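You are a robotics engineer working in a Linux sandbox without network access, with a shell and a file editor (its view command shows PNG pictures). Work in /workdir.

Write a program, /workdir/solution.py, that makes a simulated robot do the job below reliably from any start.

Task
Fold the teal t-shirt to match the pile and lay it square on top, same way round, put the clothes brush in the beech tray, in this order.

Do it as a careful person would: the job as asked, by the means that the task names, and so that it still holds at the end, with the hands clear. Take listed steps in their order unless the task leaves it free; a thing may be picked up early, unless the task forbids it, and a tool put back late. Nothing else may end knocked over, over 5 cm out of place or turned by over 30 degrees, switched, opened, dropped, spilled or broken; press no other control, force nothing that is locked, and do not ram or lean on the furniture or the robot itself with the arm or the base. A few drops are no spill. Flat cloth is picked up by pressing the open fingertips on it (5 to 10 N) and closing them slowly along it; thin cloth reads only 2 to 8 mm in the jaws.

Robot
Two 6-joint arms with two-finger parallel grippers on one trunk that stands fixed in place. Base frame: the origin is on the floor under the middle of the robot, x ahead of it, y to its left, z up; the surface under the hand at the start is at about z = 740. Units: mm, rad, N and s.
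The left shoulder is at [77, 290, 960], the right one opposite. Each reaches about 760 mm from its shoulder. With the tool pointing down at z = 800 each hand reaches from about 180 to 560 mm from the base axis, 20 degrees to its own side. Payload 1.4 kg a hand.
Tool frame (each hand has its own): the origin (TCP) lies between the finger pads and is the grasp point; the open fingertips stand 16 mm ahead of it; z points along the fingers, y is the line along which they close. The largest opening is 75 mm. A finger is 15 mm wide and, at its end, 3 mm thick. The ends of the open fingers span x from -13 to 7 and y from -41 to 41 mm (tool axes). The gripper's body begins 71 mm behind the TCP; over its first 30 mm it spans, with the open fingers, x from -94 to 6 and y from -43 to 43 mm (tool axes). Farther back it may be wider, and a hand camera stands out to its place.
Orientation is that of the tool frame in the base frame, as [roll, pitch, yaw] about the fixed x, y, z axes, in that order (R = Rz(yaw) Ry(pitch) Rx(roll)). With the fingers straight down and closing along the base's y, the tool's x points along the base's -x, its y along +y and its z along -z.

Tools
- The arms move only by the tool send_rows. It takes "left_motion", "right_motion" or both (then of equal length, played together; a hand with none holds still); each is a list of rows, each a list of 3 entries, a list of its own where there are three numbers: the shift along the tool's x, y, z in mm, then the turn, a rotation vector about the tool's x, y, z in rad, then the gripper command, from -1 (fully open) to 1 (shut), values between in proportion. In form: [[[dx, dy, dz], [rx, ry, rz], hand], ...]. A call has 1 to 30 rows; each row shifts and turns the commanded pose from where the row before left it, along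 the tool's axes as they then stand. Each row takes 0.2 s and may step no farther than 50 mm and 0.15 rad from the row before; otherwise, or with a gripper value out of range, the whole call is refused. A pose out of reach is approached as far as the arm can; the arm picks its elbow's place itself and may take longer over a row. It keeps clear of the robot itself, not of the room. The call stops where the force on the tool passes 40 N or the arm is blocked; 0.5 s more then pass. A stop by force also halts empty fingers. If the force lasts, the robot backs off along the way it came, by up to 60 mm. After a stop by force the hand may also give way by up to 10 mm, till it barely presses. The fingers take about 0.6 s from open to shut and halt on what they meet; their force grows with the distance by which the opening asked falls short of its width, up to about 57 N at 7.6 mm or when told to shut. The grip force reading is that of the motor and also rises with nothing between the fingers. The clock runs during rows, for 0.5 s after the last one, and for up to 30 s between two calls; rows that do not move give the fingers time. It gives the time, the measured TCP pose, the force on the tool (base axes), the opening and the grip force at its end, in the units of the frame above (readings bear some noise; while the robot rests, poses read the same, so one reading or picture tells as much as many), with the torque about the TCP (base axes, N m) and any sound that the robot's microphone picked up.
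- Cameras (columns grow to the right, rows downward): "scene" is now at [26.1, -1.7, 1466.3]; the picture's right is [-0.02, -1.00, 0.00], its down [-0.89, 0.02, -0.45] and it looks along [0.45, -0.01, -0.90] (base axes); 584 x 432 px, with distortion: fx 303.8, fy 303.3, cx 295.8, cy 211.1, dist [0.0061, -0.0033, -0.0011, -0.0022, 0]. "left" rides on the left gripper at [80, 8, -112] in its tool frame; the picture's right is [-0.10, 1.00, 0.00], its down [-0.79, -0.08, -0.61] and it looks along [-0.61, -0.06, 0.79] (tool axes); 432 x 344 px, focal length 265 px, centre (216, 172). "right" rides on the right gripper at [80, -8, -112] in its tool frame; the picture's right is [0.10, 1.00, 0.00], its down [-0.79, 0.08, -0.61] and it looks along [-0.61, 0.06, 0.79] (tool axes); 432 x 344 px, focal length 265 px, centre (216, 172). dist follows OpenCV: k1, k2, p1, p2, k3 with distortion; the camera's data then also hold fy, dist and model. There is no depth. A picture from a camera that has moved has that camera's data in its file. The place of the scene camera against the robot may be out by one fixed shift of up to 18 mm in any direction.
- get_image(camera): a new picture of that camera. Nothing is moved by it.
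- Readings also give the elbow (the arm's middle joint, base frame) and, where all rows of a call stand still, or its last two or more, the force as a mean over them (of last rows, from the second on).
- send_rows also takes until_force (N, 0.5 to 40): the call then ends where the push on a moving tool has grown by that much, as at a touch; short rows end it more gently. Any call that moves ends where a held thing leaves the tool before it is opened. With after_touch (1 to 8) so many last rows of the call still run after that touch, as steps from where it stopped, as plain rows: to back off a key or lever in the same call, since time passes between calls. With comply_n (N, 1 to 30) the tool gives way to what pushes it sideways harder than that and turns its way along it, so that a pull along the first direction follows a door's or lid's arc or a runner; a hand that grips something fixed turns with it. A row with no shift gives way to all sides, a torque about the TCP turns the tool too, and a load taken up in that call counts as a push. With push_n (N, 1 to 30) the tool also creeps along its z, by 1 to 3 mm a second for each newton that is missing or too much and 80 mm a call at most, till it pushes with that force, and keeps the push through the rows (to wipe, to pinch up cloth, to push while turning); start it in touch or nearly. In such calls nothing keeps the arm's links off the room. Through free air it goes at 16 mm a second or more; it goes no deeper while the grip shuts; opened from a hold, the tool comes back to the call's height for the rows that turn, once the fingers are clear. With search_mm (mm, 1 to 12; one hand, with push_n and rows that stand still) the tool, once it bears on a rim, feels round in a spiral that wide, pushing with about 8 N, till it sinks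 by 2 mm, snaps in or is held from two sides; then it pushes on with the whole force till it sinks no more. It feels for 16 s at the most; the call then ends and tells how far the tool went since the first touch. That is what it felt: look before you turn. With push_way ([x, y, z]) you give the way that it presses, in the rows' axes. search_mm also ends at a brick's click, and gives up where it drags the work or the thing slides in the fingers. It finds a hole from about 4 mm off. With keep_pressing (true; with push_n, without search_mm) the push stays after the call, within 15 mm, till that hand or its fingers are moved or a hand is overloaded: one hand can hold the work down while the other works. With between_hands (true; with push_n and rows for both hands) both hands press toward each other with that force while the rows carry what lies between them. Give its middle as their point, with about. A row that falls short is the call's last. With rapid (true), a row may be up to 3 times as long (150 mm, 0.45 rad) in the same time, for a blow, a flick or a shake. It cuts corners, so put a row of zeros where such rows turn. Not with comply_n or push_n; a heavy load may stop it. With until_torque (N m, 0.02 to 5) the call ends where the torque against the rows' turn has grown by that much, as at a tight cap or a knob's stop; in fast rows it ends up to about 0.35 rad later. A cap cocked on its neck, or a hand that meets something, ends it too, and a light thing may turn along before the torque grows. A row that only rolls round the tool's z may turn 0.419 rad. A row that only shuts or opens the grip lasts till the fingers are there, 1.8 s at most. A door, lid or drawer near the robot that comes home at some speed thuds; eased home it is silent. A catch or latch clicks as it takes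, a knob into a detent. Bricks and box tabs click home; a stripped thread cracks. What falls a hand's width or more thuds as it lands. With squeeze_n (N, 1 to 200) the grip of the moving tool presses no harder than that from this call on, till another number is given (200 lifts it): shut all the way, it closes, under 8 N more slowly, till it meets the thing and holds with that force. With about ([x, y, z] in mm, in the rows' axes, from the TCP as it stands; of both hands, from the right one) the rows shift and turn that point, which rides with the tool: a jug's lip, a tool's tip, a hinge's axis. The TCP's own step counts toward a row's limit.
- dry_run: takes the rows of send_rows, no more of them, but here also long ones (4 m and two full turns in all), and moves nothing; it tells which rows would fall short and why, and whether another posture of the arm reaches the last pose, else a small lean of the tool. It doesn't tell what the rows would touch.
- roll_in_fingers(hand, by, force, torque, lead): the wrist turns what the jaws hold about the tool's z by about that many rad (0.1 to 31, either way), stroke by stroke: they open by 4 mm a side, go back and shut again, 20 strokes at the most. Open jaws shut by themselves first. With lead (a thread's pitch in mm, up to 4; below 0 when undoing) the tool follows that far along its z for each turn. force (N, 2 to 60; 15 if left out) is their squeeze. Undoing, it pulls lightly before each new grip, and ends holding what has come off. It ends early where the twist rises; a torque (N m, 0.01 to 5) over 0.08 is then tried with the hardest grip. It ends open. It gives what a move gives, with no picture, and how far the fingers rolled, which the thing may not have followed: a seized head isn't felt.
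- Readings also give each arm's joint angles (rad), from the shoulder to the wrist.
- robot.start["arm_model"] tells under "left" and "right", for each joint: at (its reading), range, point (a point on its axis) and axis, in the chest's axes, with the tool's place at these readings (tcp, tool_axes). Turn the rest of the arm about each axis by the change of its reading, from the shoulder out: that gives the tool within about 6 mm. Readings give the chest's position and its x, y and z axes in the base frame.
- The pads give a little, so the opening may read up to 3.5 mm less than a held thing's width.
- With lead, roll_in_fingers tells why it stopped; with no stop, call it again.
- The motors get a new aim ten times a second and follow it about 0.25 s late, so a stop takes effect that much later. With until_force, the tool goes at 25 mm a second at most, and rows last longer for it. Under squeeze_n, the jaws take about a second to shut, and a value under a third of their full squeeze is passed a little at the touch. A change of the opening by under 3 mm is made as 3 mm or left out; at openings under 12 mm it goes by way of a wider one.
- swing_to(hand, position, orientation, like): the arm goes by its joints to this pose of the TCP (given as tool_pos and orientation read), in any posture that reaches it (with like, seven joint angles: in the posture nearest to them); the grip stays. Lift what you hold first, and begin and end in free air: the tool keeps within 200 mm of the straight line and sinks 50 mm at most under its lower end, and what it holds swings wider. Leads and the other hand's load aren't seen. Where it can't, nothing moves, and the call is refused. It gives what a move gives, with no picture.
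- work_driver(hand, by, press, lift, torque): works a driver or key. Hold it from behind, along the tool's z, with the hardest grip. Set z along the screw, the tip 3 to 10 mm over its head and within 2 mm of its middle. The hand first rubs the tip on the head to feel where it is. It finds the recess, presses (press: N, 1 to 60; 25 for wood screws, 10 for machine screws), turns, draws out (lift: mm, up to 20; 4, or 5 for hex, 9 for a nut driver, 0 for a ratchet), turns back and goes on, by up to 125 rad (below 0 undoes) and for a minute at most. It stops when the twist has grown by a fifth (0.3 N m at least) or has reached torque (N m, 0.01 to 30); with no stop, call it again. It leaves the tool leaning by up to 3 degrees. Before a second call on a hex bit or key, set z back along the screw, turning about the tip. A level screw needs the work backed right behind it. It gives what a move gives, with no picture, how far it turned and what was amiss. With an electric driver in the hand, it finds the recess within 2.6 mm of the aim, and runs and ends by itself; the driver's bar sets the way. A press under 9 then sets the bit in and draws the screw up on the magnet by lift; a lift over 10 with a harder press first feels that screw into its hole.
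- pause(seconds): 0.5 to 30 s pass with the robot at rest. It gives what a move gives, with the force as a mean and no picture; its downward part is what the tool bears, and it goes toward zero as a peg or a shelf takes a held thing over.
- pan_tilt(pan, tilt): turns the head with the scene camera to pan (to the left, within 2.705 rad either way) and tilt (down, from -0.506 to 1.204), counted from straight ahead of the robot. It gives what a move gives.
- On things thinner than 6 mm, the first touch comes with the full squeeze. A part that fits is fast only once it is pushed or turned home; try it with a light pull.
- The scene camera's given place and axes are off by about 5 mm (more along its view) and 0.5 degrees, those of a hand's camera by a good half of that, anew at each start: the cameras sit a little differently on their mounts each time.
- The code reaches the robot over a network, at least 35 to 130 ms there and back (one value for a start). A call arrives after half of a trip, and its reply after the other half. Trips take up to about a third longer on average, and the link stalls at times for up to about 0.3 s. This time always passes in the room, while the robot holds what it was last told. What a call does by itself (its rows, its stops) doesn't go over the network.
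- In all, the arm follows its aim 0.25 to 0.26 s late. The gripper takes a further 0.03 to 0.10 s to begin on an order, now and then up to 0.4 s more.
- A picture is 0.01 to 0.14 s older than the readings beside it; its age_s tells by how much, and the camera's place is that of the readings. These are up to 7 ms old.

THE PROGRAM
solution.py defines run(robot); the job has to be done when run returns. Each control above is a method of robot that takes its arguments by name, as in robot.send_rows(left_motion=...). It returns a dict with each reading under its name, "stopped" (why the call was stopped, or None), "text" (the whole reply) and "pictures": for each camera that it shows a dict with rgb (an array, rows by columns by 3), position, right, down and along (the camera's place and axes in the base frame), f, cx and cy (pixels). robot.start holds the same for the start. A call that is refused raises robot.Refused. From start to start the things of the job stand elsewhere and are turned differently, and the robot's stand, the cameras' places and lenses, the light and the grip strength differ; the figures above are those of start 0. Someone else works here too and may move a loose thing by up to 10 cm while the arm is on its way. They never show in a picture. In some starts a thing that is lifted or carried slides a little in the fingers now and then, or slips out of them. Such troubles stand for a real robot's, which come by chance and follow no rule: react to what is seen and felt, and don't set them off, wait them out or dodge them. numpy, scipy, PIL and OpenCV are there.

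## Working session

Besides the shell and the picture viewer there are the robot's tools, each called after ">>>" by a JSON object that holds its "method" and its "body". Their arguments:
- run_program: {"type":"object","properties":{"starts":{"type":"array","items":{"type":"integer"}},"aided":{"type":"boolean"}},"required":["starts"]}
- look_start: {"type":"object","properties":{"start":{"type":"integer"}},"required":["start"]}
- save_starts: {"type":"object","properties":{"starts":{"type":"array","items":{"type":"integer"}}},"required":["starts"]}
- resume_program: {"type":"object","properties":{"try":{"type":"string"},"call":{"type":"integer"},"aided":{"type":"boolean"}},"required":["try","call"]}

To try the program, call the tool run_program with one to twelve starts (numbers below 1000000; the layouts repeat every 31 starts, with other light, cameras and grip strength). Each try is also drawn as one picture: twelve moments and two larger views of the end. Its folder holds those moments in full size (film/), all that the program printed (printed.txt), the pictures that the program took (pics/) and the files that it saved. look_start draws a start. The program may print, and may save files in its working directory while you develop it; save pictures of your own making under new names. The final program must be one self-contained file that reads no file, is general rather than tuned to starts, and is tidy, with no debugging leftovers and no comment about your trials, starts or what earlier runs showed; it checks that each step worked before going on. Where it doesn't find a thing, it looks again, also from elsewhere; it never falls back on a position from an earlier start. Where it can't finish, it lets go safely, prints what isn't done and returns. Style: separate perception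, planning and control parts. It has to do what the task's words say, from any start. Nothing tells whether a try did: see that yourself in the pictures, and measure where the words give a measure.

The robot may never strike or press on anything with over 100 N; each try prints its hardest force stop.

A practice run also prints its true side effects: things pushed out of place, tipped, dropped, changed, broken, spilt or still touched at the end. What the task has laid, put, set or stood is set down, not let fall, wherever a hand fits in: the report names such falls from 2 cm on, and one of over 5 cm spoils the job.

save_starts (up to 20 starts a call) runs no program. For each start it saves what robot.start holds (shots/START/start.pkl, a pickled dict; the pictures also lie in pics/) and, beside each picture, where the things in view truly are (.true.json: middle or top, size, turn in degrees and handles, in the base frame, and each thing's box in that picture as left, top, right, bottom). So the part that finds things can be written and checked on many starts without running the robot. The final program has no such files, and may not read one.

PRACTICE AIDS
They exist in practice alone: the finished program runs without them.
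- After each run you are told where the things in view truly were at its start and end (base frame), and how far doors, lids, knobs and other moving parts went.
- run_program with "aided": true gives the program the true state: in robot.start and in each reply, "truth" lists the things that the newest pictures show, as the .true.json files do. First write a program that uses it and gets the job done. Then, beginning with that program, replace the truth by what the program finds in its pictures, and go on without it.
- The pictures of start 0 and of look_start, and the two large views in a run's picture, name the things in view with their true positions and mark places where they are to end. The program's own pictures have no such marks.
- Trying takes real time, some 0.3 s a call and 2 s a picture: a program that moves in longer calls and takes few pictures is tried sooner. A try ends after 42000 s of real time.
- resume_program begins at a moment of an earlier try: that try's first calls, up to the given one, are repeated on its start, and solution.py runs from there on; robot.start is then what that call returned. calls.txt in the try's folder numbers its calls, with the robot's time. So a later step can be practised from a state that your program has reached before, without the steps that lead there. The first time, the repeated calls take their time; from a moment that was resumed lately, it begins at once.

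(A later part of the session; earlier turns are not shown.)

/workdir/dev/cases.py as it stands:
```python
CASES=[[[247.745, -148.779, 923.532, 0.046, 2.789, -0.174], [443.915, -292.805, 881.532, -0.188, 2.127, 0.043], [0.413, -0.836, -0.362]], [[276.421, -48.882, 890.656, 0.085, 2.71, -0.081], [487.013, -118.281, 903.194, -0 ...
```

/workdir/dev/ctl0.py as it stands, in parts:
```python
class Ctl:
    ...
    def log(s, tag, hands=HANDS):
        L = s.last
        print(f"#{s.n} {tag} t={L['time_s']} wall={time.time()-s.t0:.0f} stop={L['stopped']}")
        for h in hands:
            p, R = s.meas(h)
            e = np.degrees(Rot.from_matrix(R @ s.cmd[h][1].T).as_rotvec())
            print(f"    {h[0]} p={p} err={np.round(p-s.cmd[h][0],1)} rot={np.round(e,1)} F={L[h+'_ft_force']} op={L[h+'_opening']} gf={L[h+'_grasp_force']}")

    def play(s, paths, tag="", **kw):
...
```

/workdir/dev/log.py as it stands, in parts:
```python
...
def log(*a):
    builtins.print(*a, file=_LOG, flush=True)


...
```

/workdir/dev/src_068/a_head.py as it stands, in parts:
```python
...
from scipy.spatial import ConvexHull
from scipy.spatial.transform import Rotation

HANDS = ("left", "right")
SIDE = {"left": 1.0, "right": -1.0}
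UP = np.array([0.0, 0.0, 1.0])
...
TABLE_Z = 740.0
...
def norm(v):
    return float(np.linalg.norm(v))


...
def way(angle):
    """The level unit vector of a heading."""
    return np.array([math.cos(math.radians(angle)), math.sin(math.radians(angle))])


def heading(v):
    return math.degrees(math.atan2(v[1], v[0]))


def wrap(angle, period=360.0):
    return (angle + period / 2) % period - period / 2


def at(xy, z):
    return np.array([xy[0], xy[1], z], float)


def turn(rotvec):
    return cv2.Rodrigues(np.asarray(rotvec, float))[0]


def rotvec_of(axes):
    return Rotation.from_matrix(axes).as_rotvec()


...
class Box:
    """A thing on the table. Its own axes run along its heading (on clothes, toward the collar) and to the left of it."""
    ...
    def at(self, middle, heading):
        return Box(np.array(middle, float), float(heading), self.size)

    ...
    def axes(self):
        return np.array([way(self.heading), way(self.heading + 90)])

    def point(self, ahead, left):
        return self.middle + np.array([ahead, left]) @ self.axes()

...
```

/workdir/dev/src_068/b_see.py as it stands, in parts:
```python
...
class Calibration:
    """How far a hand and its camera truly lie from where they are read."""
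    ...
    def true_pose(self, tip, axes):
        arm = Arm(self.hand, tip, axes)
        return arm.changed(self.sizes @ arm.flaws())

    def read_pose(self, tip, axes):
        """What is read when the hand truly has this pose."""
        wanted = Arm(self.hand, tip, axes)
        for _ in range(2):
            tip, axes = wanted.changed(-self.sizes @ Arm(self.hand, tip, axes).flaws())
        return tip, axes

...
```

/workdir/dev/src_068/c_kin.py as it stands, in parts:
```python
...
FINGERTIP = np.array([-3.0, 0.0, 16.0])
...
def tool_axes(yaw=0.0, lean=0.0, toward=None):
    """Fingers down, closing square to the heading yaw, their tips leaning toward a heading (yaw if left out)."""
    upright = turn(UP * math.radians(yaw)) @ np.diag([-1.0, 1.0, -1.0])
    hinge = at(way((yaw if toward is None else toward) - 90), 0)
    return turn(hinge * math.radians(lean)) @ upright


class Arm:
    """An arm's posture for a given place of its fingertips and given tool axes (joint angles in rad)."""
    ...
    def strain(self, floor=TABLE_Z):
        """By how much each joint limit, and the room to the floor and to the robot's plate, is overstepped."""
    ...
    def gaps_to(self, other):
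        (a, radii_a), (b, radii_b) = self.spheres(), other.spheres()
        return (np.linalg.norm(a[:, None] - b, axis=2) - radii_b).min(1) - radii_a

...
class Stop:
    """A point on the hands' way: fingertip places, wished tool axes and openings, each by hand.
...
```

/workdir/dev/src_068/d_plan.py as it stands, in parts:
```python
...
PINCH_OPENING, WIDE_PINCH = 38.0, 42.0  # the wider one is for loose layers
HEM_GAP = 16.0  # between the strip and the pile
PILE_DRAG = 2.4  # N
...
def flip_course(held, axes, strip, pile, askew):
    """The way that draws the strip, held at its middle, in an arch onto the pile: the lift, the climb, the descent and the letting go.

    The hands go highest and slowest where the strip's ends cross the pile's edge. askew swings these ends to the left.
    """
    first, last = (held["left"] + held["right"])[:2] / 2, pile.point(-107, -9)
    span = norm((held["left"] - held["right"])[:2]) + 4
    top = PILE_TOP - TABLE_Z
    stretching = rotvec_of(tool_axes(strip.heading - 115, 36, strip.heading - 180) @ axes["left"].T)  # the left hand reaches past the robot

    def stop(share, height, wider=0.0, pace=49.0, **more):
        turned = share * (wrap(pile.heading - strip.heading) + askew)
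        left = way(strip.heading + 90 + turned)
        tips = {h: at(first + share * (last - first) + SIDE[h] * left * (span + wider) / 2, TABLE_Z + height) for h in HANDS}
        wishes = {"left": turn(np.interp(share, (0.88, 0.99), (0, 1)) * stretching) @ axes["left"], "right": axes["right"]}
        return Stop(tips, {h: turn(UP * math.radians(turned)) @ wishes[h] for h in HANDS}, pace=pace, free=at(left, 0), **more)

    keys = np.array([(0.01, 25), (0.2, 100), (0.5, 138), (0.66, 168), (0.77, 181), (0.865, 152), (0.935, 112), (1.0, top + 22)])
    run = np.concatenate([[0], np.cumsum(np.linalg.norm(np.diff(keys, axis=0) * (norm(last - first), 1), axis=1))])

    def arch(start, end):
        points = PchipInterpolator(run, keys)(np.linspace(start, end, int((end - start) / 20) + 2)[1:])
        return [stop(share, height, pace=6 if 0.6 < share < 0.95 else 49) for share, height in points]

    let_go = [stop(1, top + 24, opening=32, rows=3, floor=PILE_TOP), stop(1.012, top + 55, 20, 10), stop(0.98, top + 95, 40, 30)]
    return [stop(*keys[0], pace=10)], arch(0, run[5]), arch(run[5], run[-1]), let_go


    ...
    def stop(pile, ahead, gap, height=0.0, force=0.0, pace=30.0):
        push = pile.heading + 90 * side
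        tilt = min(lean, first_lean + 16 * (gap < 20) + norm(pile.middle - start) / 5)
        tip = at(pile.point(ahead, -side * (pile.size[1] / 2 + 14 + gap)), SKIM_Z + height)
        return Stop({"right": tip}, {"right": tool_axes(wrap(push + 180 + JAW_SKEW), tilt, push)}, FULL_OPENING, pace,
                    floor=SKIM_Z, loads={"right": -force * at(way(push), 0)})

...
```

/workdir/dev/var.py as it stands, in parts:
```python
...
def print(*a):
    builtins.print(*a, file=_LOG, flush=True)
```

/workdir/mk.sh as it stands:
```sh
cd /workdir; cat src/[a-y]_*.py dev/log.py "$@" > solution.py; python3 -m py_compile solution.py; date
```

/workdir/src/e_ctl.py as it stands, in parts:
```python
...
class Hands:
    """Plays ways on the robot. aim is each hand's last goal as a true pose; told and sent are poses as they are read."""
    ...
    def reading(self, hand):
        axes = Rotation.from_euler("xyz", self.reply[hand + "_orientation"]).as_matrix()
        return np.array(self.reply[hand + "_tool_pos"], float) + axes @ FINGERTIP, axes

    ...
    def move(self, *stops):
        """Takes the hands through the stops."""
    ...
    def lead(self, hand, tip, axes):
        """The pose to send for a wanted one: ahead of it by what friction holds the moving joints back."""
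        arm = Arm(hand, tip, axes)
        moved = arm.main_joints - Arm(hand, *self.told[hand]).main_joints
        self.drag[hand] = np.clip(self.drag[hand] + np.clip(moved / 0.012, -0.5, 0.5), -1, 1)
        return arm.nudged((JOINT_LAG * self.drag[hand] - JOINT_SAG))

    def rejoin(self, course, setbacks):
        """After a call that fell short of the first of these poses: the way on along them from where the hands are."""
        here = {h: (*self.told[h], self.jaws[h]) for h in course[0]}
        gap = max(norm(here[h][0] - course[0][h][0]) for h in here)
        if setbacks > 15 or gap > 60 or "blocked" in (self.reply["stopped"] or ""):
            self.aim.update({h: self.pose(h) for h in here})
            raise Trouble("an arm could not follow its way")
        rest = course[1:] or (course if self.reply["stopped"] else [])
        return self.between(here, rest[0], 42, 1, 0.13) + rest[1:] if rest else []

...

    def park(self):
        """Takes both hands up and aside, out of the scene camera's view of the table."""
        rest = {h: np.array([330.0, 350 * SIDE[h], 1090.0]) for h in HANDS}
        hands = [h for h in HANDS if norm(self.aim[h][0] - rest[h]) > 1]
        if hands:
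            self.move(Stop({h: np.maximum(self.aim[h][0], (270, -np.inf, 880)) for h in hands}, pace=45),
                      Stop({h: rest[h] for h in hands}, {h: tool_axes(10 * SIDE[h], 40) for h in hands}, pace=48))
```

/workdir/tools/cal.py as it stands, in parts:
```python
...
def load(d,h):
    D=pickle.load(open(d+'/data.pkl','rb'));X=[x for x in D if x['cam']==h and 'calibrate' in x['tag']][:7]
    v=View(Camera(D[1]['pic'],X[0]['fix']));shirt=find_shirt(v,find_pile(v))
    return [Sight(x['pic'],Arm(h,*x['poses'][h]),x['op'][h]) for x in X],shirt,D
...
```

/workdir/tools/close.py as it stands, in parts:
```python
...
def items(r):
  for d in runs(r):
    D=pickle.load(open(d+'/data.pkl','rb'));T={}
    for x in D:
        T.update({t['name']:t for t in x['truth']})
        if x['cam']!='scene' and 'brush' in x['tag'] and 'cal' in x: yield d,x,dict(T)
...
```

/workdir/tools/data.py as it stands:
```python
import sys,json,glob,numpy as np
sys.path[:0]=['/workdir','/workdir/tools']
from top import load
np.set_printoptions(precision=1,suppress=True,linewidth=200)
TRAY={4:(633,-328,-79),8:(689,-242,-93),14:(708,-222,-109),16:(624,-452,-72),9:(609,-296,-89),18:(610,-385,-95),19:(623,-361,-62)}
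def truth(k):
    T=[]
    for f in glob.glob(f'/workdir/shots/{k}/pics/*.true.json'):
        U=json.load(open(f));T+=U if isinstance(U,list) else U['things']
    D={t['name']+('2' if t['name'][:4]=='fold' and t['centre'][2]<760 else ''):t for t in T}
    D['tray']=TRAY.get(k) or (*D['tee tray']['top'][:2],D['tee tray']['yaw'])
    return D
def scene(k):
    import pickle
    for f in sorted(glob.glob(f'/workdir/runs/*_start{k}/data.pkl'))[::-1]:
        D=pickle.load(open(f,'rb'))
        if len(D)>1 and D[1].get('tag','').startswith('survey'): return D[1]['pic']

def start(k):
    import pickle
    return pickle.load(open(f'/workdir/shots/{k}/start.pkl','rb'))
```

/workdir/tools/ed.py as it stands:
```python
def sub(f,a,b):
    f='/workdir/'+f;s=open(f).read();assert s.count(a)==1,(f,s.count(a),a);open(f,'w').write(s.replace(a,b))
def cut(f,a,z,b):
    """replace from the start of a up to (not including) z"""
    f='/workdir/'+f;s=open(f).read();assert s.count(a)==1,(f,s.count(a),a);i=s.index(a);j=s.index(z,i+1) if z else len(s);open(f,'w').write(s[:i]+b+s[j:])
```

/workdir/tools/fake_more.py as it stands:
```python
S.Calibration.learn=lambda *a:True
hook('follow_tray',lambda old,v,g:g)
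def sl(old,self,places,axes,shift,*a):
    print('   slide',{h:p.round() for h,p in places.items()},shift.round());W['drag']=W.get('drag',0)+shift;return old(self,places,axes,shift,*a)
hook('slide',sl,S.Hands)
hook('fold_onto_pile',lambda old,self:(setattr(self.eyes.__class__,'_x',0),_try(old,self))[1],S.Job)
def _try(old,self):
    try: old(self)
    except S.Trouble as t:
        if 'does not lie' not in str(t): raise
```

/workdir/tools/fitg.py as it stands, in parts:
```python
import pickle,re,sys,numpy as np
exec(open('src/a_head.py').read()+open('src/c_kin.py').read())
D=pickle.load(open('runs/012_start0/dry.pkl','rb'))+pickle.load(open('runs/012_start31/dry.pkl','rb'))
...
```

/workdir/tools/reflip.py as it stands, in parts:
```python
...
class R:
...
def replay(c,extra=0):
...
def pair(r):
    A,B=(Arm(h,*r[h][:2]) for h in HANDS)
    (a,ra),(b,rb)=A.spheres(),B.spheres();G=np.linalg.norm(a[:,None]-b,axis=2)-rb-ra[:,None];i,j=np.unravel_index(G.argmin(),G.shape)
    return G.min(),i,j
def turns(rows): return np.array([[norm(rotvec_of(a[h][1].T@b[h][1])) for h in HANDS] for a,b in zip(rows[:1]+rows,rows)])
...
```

>>> {"method": "run_program", "body": {"starts": [0], "aided": true}}

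```text
start 0: the program ran to its end; ended at 8 s after 42 calls; force stops 0; side effects: none; picture: runs/070_start0/film.png
truly, at the start (base frame, mm): teal t-shirt middle [384.0, 37.0, 747.0], its own corners (two of the hem, then the upper outer ends) [[220.0, 198.0, 742.0], [202.0, -86.0, 742.0], [418.0, -202.0, 743.0], [496.0, 262.0, 743.0]], the middle of its top edge [573.0, 9.0, 746.0], 67% lying open; clothes brush middle [303.0, 333.0, 756.0], turned 114.0 degrees; tee tray top [519.0, -367.0, 745.0], turned -95.0 degrees; folded teal t-shirt middle [306.0, -395.0, 771.0], turned -91.0 degrees; folded teal t-shirt middle [303.0, -392.0, 750.0], turned -93.0 degrees
truly, at the end (base frame, mm): teal t-shirt middle [384.0, 37.0, 747.0], its own corners (two of the hem, then the upper outer ends) [[220.0, 198.0, 742.0], [202.0, -86.0, 742.0], [418.0, -202.0, 743.0], [496.0, 262.0, 743.0]], the middle of its top edge [573.0, 9.0, 746.0], 67% lying open; clothes brush middle [303.0, 333.0, 756.0], turned 114.0 degrees; tee tray top [519.0, -367.0, 745.0], turned -95.0 degrees; folded teal t-shirt middle [306.0, -395.0, 771.0], turned -91.0 degrees; folded teal t-shirt middle [303.0, -392.0, 750.0], turned -93.0 degrees; beech tray middle [519.0, -367.0, 752.0], turned -95.0 degrees; wheel knob middle [420.0, 530.0, 749.0], turned -90.0 degrees; yellow slider middle [422.0, 602.0, 757.0], turned -102.0 degrees
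```

```bash
cd /workdir; cat > tools/probe.py <<'EOF'
import sys;sys.path.insert(0,'/workdir/tools')
from reflip import *
def conf(o,i): return {h:(np.array(p[:3])+SIDE[h]*np.array(o[2])*2.5*i,turn(p[3:])) for h,p in zip(HANDS,o)}
def first(o): return min([(int(n)-2,why) for n,why in re.findall(r'\(row (\d+): ([^;]*)',o[3])],default=(28,'free'))
if __name__=='__main__':
  for o in pickle.load(open(sys.argv[1]+'/probe.pkl','rb'))[:40]:
    i,why=first(o)
    print(i,[int(x) for x in pair(conf(o,i-.5))],why[-20:])
EOF
python3 tools/probe.py runs/070_start0
```

```text
28 [-31, 18, 18] free
28 [-55, 18, 17] free
20 [-20, 18, 17] se from this posture
28 [-59, 18, 17] free
28 [-47, 18, 17] free
28 [-37, 7, 8] free
28 [-50, 5, 7] free
28 [-71, 18, 17] free
28 [-58, 18, 8] free
28 [-58, 18, 17] free
28 [-64, 18, 17] free
19 [-14, 4, 7] the arm is stretched
28 [-58, 18, 17] free
28 [-69, 18, 17] free
28 [-29, 20, 0] free
28 [-52, 18, 8] free
28 [-74, 17, 17] free
28 [-46, 18, 18] free
28 [-34, 18, 18] free
28 [-40, 18, 8] free
28 [-40, 18, 8] free
28 [-43, 18, 8] free
28 [-50, 18, 8] free
28 [-58, 18, 8] free
13 [-3, 18, 17] d meet the other arm
28 [-38, 18, 8] free
28 [-43, 18, 18] free
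28 [-47, 18, 18] free
28 [-44, 18, 18] free
28 [-47, 18, 18] free
28 [-37, 18, 18] free
28 [-40, 18, 8] free
28 [-54, 18, 8] free
28 [-54, 18, 8] free
28 [-49, 18, 17] free
13 [-4, 18, 17] d meet the other arm
28 [-35, 4, 7] free
28 [-29, 4, 7] free
28 [-26, 18, 18] free
28 [-24, 18, 18] free
```

```bash
cd /workdir; python3 -c "
import pickle
P=pickle.load(open('runs/070_start0/probe.pkl','rb'))
for i in (24,35): print(P[i][3])
"
cat > dev/e36.py <<'EOF'

def rows_of(poses):
    return [[(R.T@(q-S@FINGERTIP-p)+FINGERTIP).tolist(),rotvec_of(R.T@S).tolist(),0.9] for (p,R),(q,S) in zip(poses,poses[1:])]
def run(robot):
    hands=Hands(robot);hands.park();hands.move(Stop({h:hands.aim[h][0]+(0,0,-5) for h in HANDS},opening=3,rows=4));out=[]
    for l,r,u in CASES:
        M={}
        for h,p in zip(HANDS,(l,r)):
            p=np.array(p);R=turn(p[3:])
            M[h+'_motion']=rows_of([hands.sent[h],(p[:3]+(0,SIDE[h]*70,0),R)]+[(p[:3]+SIDE[h]*np.array(u)*5*((i+(h=='left'))//2),R) for i in range(28)])
        try: out.append((l,r,u,robot.dry_run(**M)['text']))
        except robot.Refused as e: out.append((l,r,u,'REFUSED '+str(e)))
    pickle.dump(out,open('probe.pkl','wb'))
EOF
sh mk.sh dev/cases.py dev/e36.py
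```

```text
right hand would fall short: row 15 (row 15: the arm would meet the other arm; short by 3.0 mm and 0.0 rad; another posture of the arm reaches the last pose)
right hand would fall short: row 15 (row 15: the arm would meet the other arm; short by 3.0 mm and 0.0 rad; another posture of the arm reaches the last pose)
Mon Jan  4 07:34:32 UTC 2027
```

>>> {"method": "run_program", "body": {"starts": [0], "aided": true}}

```text
start 0: the program ran to its end; ended at 8 s after 42 calls; force stops 0; side effects: none; picture: runs/071_start0/film.png
truly, at the start (base frame, mm): teal t-shirt middle [384.0, 37.0, 747.0], its own corners (two of the hem, then the upper outer ends) [[220.0, 198.0, 742.0], [202.0, -86.0, 742.0], [418.0, -202.0, 743.0], [496.0, 262.0, 743.0]], the middle of its top edge [573.0, 9.0, 746.0], 67% lying open; clothes brush middle [303.0, 333.0, 756.0], turned 114.0 degrees; tee tray top [519.0, -367.0, 745.0], turned -95.0 degrees; folded teal t-shirt middle [306.0, -395.0, 771.0], turned -91.0 degrees; folded teal t-shirt middle [303.0, -392.0, 750.0], turned -93.0 degrees
truly, at the end (base frame, mm): teal t-shirt middle [384.0, 37.0, 747.0], its own corners (two of the hem, then the upper outer ends) [[220.0, 198.0, 742.0], [202.0, -86.0, 742.0], [418.0, -202.0, 743.0], [496.0, 262.0, 743.0]], the middle of its top edge [573.0, 9.0, 746.0], 67% lying open; clothes brush middle [303.0, 333.0, 756.0], turned 114.0 degrees; tee tray top [519.0, -367.0, 745.0], turned -95.0 degrees; folded teal t-shirt middle [306.0, -395.0, 771.0], turned -91.0 degrees; folded teal t-shirt middle [303.0, -392.0, 750.0], turned -93.0 degrees; beech tray middle [519.0, -367.0, 752.0], turned -95.0 degrees; wheel knob middle [420.0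, 530.0, 749.0], turned -90.0 degrees; yellow slider middle [422.0, 602.0, 757.0], turned -102.0 degrees
```

```bash
cd /workdir; python3 tools/probe.py runs/071_start0 | paste - - -
```

```text
27 [-29, 18, 18] se from this posture	28 [-55, 18, 17] free	19 [-18, 18, 17] se from this posture
28 [-59, 18, 17] free	13 [-4, 18, 17] d meet the other arm	14 [-16, 4, 8] d meet the other arm
13 [4, 18, 17] d meet the other arm	12 [-2, 18, 17] d meet the other arm	15 [-4, 20, 0] d meet the other arm
28 [-58, 18, 17] free	28 [-64, 18, 17] free	17 [-12, 4, 7] d meet the other arm
28 [-58, 18, 17] free	28 [-69, 18, 17] free	28 [-29, 20, 0] free
28 [-52, 18, 8] free	28 [-74, 17, 17] free	28 [-46, 18, 18] free
28 [-34, 18, 18] free	15 [-7, 18, 17] d meet the other arm	15 [-7, 18, 17] d meet the other arm
15 [-7, 18, 17] d meet the other arm	15 [-9, 18, 17] d meet the other arm	28 [-58, 18, 8] free
28 [-58, 18, 8] free	28 [-38, 18, 8] free	16 [1, 18, 17] d meet the other arm
28 [-47, 18, 18] free	17 [-7, 4, 7] d meet the other arm	28 [-47, 18, 18] free
16 [-2, 18, 17] d meet the other arm	28 [-40, 18, 8] free	28 [-54, 18, 8] free
13 [-3, 18, 17] d meet the other arm	28 [-49, 18, 17] free	28 [-50, 18, 8] free
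15 [-7, 18, 17] d meet the other arm	28 [-29, 4, 7] free	28 [-26, 18, 18] free
28 [-24, 18, 18] free		
```

```bash
cd /workdir
cat > tools/meanflip.py <<'EOF'
import sys;sys.path.insert(0,'/workdir/tools')
from reflip import *
F=pickle.load(open('/workdir/dev/flips.pkl','rb'))[-30:]
def desc(R,hd):
    z=R[:,2];lean=np.degrees(np.arccos(-z[2]));tw=heading(z)
    U=turn(at(way(tw-90),0)*np.radians(-lean))@R
    return np.array([wrap(heading(U[:,1])-90-hd),*(lean*way(tw-hd+90))])  # yaw rel. strip, lean outward(far), lean toward collar
if __name__=='__main__':
  S=[0,.1,.2,.3,.4,.5,.6,.7,.8,.87,.93,.97,1]
  M=[]
  for c,rows in F:
    m=np.array([(r['left'][0]+r['right'][0])[:2]/2 for r in rows]);z=np.array([r['left'][0][2] for r in rows])
    e=len(rows)-1-np.argmin(z[::-1][:16]);s=(m-m[0])@(m[e]-m[0])/norm(m[e]-m[0])**2;s=np.maximum.accumulate(s[:e+1])
    cal={h:Calibration(h) for h in HANDS}
    for h in HANDS: cal[h].sizes=np.array(c['cal'][h])
    D=np.array([np.concatenate([desc(cal[h].true_pose(*r[h][:2])[1],c['strip'][1]) for h in HANDS]) for r in rows[:e+1]])
    M.append([[np.interp(x,s[5:],D[5:,j]) for j in range(6)] for x in S])
  M=np.array(M)
  for x,m,sd in zip(S,M.mean(0),M.std(0)): print(x,m.round(),sd.round())
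  print(np.round([np.concatenate([c['P']['left'],c['P']['right'],c['pile'][0],[c['pile'][1],c['strip'][1]]]) for c,_ in F]).astype(int)[::2])
EOF
python3 tools/meanflip.py
```

```text
0 [-92.  40.  -3. -64.  38.  21.] [1. 2. 2. 1. 2. 2.]
0.1 [-94.  36.  -8. -64.  38.  20.] [2. 3. 2. 1. 2. 1.]
0.2 [-98.  31. -11. -65.  37.  22.] [2. 3. 2. 1. 1. 1.]
0.3 [-98.  28. -11. -65.  35.  25.] [3. 2. 2. 1. 3. 2.]
0.4 [-97.  27.  -8. -64.  28.  23.] [7. 2. 4. 3. 4. 4.]
0.5 [-93.  29.  -7. -63.  28.  19.] [3. 1. 4. 2. 4. 5.]
0.6 [-92.  36.  -7. -65.  34.  21.] [2. 1. 4. 2. 4. 4.]
0.7 [-92.  41.  -7. -65.  36.  20.] [2. 1. 3. 1. 2. 2.]
0.8 [-91.  40.  -9. -65.  35.  21.] [2. 1. 3. 2. 2. 2.]
0.87 [-94.  32.  -3. -62.  26.  18.] [2. 1. 5. 3. 4. 4.]
0.93 [-104.   11.  -23.  -70.   38.   36.] [2. 1. 2. 2. 3. 3.]
0.97 [-116.    1.  -37.  -67.   37.   26.] [2. 2. 2. 1. 2. 2.]
1 [-117.   -1.  -42.  -67.   38.   24.] [2. 2. 1. 1. 2. 2.]
[[ 356  191  511  154  350 -191   76   77]
 [ 358  202  504  168  344 -180   76   77]
 [ 365  207  514  171  353 -170   77   77]
 [ 353  205  515  168  357 -179   76   77]
 [ 356  207  510  172  355 -173   78   77]
 [ 355  195  506  156  345 -186   75   76]
 [ 355  204  508  169  344 -178   78   77]
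 [ 356  208  503  173  341 -165   76   76]
 [ 358  206  509  169  355 -173   74   76]
 [ 356  204  511  168  350 -175   76   77]
 [ 364  205  513  167  344 -172   72   76]
 [ 356  206  520  170  360 -176   77   78]
 [ 355  200  507  165  354 -179   77   77]
 [ 356  202  511  167  357 -178   78   78]
 [ 348  192  511  156  350 -187   78   77]]
```

```bash
cd /workdir; cat > tools/optflip.py <<'EOF'
import sys;sys.path.insert(0,'/workdir/tools')
from meanflip import *
keys = np.array([(0.0,7),(0.01, 25), (0.2, 100), (0.5, 138), (0.66, 168), (0.77, 181), (0.865, 152), (0.935, 112), (1.0, 60)])
Hh=PchipInterpolator(*keys.T)
def ax(d,hd): return tool_axes(hd+d[0],norm(d[1:]),heading(d[1:])+hd-90)
C=[]
for c,_ in F:
    strip,pile=(Box(np.array(b[0]),b[1],b[2]) for b in (c['strip'],c['pile']))
    cal={h:Calibration(h) for h in HANDS}
    for h in HANDS: cal[h].sizes=np.array(c['cal'][h])
    held={h:cal[h].true_pose(*map(np.array,c['poses'][h]))[0] for h in HANDS}
    C.append((strip,pile,cal,held))
def arms(c,share,d,height=None):
    strip,pile,cal,held=c
    first,last=(held["left"] + held["right"])[:2] / 2, pile.point(-107, -9);span=norm((held["left"] - held["right"])[:2]) + 4
    t=share*(wrap(pile.heading - strip.heading)+.5);left=way(strip.heading+90+t)
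    P={h:(at(first + share * (last - first) + SIDE[h] * left * span / 2, TABLE_Z + (height or Hh(share))),ax(x,strip.heading+t)) for h,x in zip(HANDS,d.reshape(2,3))}
    return [[Arm(h,*P[h]) for h in HANDS],[Arm(h,*cal[h].read_pose(*P[h])) for h in HANDS]]
def stat(share,d):
    A=[p for c in C for p in arms(c,share,d)]
    g=np.array([a.gaps_to(b).min() for a,b in A]);s=np.array([[a.strain()[:6].max(),a.strain()[6:].max(),b.strain().max()] for a,b in A])
    return np.percentile(g,[0,10,50]).round(),np.percentile(s,[90,100],axis=0).T.round(2).tolist()
if __name__=='__main__':
  for share,w in ((0,[-92,40,-3,-64,38,21]),(.1,[-94,36,-8,-64,38,20]),(.2,[-98,31,-11,-65,37,22]),(.3,[-98,28,-11,-65,35,22]),(.4,[-97,27,-8,-64,28,22]),(.5,[-95,29,-7,-64,28,21]),(.6,[-94,30,-7,-64,28,21]),(.7,[-94,32,-7,-64,28,21]),(.8,[-94,32,-7,-64,28,21]),(.87,[-94,30,-7,-64,28,21]),(.93,[-104,13,-23,-66,30,24]),(.97,[-114,3,-37,-67,34,24]),(1,[-117,-1,-42,-67,38,24])):
    w=np.array(w,float)
    def cost(d):
        A=[p for c in C[::2] for p in arms(c,share,d)]
        return np.concatenate([np.radians(d-w)]+[4*np.concatenate([a.strain(),b.strain(),np.maximum(27-a.gaps_to(b),0)/200]) for a,b in A])
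    d=least_squares(cost,w,x_scale=3,max_nfev=15).x
    print(share,d.round(),*stat(share,d))
EOF
time OMP_NUM_THREADS=1 python3 tools/optflip.py
```

```text
0 [-92.  39.  -6. -60.  35.  25.] [25. 33. 40.] [[0.0, 0.0], [0.0, 0.01], [0.0, 0.03]]
0.1 [-95.  33. -12. -62.  34.  23.] [26. 31. 38.] [[0.0, 0.0], [0.0, 0.01], [0.0, 0.0]]
0.2 [-101.   29.  -15.  -65.   33.   24.] [26. 32. 41.] [[0.0, 0.0], [0.0, 0.01], [0.0, 0.0]]
0.3 [-98.  26. -15. -66.  32.  26.] [26. 32. 41.] [[0.0, 0.0], [0.0, 0.02], [0.0, 0.0]]
0.4 [-96.  25. -13. -65.  26.  26.] [26. 35. 41.] [[0.0, 0.0], [0.0, 0.01], [0.0, 0.0]]
0.5 [-93.  27. -12. -65.  23.  25.] [25. 35. 43.] [[0.0, 0.0], [0.0, 0.01], [0.0, 0.0]]
0.6 [-94.  33.  -9. -65.  24.  22.] [26. 34. 45.] [[0.0, 0.0], [0.0, 0.0], [0.0, 0.0]]
0.7 [-94.  35.  -8. -64.  25.  21.] [26. 34. 43.] [[0.0, 0.0], [0.0, 0.0], [0.0, 0.0]]
0.8 [-94.  35.  -9. -64.  25.  22.] [24. 30. 37.] [[0.0, 0.0], [0.0, 0.0], [0.0, 0.0]]
0.87 [-93.  31. -10. -65.  22.  22.] [24. 29. 36.] [[0.0, 0.0], [0.0, 0.0], [0.0, 0.0]]
0.93 [-100.    8.  -27.  -68.   25.   30.] [22. 28. 32.] [[0.0, 0.0], [0.0, 0.01], [0.0, 0.0]]
0.97 [-118.   -3.  -42.  -67.   32.   28.] [25. 29. 34.] [[0.0, 0.0], [0.0, 0.01], [0.0, 0.0]]
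1 [-119.   -4.  -46.  -68.   36.   27.] [26. 29. 35.] [[0.0, 0.0], [0.0, 0.01], [0.0, 0.0]]
real	0m14.319s
user	0m14.273s
sys	0m0.040s
```

```bash
cd /workdir; python3 - <<'EOF'
import re,glob,numpy as np
E=[]
for f in glob.glob('runs/0[56]*/log.txt'):
    L=open(f).read().split('\n')
    for i,l in enumerate(L):
        if re.match(r'#\d+ \S*park t=',l):
            for m in L[i+1:i+3]:
                x=re.match(r'    [lr] tip=.*err=\[(.*?)\] rot=(\d+)',m)
                if x: E.append((np.linalg.norm(np.array(x[1].split(),float)),int(x[2]),f))
                else: break
print(len(E),np.percentile([e[0] for e in E],[50,90,99]),np.percentile([e[1] for e in E],[50,90,99]))
d={}
for e in E:
    if e[0]>9 or e[1]>1: d.setdefault(e[2][5:-8],[]).append((round(e[0]),e[1]))
for k,v in d.items(): print(k,v[:8])
EOF
cat tools/ed.py
```

```text
906 [3.         4.94948974 7.14142843] [1. 1. 1.]
053_start233 [(10, 1), (7, 2)]
057_start283 [(53, 3)]
067_start283 [(8, 2)]
050_start97 [(9, 2)]
068_start1030 [(44, 6), (44, 6)]
def sub(f,a,b):
    f='/workdir/'+f;s=open(f).read();assert s.count(a)==1,(f,s.count(a),a);open(f,'w').write(s.replace(a,b))
def cut(f,a,z,b):
    """replace from the start of a up to (not including) z"""
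    f='/workdir/'+f;s=open(f).read();assert s.count(a)==1,(f,s.count(a),a);i=s.index(a);j=s.index(z,i+1) if z else len(s);open(f,'w').write(s[:i]+b+s[j:])
```

```bash
cd /workdir; python3 - <<'EOF'
import sys;sys.path.insert(0,'tools')
from ed import *
sub('src/a_head.py','import Rotation\n','import Rotation, Slerp\n')
sub('src/d_plan.py','''HEM_GAP = 16.0''','''# Postures that keep the arms clear of each other and of the robot as they draw the strip onto the pile: by the share
# of the way, the yaw, the lean and the lean's heading of the left and of the right hand, counted from the strip's heading.
FLIP_POSTURES = {0.25: ((-98, 31, -119), (-65, 40, -52)), 0.45: ((-95, 29, -117), (-65, 35, -44)), 0.70: ((-94, 35, -105), (-65, 33, -47)),
                 0.87: ((-94, 33, -108), (-65, 31, -45)), 0.93: ((-102, 29, -162), (-68, 39, -40)), 0.98: ((-118, 44, -185), (-67, 43, -50))}
HEM_GAP = 16.0''')
cut('src/d_plan.py','    stretching = rotvec_of(','\n    def stop(share, height','''    postures = {h: [axes[h]] for h in HANDS}
    for pair in FLIP_POSTURES.values():
        for h, (yaw, lean, toward) in zip(HANDS, pair):
            postures[h].append(tool_axes(strip.heading + yaw, lean, strip.heading + toward))
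''')
cut('src/d_plan.py','        wishes = {"left": turn(np.interp(share','        return Stop(tips, {h: turn(UP','''        wishes = {h: Slerp([0, *FLIP_POSTURES], Rotation.from_matrix(postures[h]))(min(share, max(FLIP_POSTURES))).as_matrix() for h in HANDS}
''')
sub('src/e_ctl.py','''        rest = course[1:] or (course if self.reply["stopped"] else [])
''','''        rest = (course[1:] or course) if self.reply["stopped"] else (course[min(setbacks, 4):] or course[1:][-1:])
''')
sub('src/e_ctl.py','''    def park(self):
        """Takes both hands up and aside, out of the scene camera's view of the table."""''','''    def park(self):
        """Takes both hands up and aside, out of the scene camera's view. One that ends far off is from then on taken to be where it is read."""''')
s=open('src/e_ctl.py').read()
s+='''        for h in hands:
            if norm(self.reading(h)[0] - self.told[h][0]) > 12:
                self.told[h] = self.reading(h)
                self.sent[h] = self.lead(h, *self.told[h])
'''
open('src/e_ctl.py','w').write(s)
EOF
sh mk.sh; cp dev/flips.pkl dev/flips_old.pkl; cat > tools/reflip2.py <<'EOF'
import sys;sys.path.insert(0,'/workdir/tools')
from reflip import *
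from multiprocessing import Pool
def one(c):
    out=[]
    for extra in (0,7):
        rows=replay(c,extra);out.append([*turns(rows).sum(0),min(pair(r)[0] for r in rows),max(Arm(h,*r[h][:2]).strain(700).max() for r in rows for h in HANDS),len(rows)])
    return np.ravel(out)
if __name__=='__main__':
    C=[c for c,_ in pickle.load(open('/workdir/dev/flips_old.pkl','rb'))]
    M=np.array(Pool(2).map(one,C));np.set_printoptions(suppress=True,linewidth=150)
    print(np.percentile(M,[0,10,50,90,100],axis=0).round(2))
    for i in np.argsort(-M[:,0])[:4]: print(C[i]['k'],M[i].round(2))
EOF
time OMP_NUM_THREADS=1 python3 tools/reflip2.py
```

```text
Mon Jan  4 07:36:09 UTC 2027
[[ 1.4  0.7 20.4  0.  77.   1.5  0.8 20.4  0.  77. ]
 [ 1.5  0.8 22.4  0.  78.   1.7  0.8 22.4  0.  78. ]
 [ 1.6  0.8 24.1  0.1 80.   1.9  0.9 23.4  0.1 82. ]
 [ 1.7  0.9 28.1  0.1 82.   2.1  1.1 25.   0.1 83. ]
 [ 2.   1.1 34.4  0.1 83.   2.5  1.6 27.1  0.1 86. ]]
46 [ 2.   1.1 23.   0.  79.   2.5  1.6 23.1  0.  84. ]
227 [ 1.9  0.8 23.5  0.1 83.   2.3  1.2 23.5  0.1 85. ]
50 [ 1.8  0.8 24.5  0.1 82.   2.1  1.  24.4  0.1 86. ]
37 [ 1.8  0.8 23.3  0.1 78.   2.2  1.2 23.3  0.1 80. ]
real	0m46.076s
user	1m29.640s
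sys	0m0.123s
```

```bash
cd /workdir; cat > /tmp/t.py <<'EOF'
import sys;sys.path.insert(0,'/workdir/tools')
from reflip import *
C=[c for c,_ in pickle.load(open('/workdir/dev/flips_old.pkl','rb'))]
for c in C[-40::4]:
    rows=replay(c);S=np.array([[Arm(h,*r[h][:2]).strain(700) for h in HANDS] for r in rows])
    print(c['k'],S.max().round(2),[int(x) for x in np.unravel_index(S.argmax(),S.shape)],S[8:].max().round(2))
EOF
python3 /tmp/t.py; OMP_NUM_THREADS=1 python3 tools/fake.py 0 | grep -E "Error|File|Stopped|== end|!!" | head; cp -r src dev/src_072
```

```text
220 0.04 [0, 0, 15] 0.01
227 0.1 [0, 0, 15] 0.01
233 0.09 [0, 0, 15] 0.0
249 0.05 [0, 0, 15] 0.0
256 0.1 [0, 0, 15] 0.01
267 0.05 [0, 0, 15] 0.01
288 0.09 [0, 0, 15] 0.0
297 0.09 [0, 0, 15] 0.01
1068 0.07 [0, 0, 15] 0.01
1120 0.04 [0, 0, 15] 0.01
== end 0 246.6 cpu 5
```

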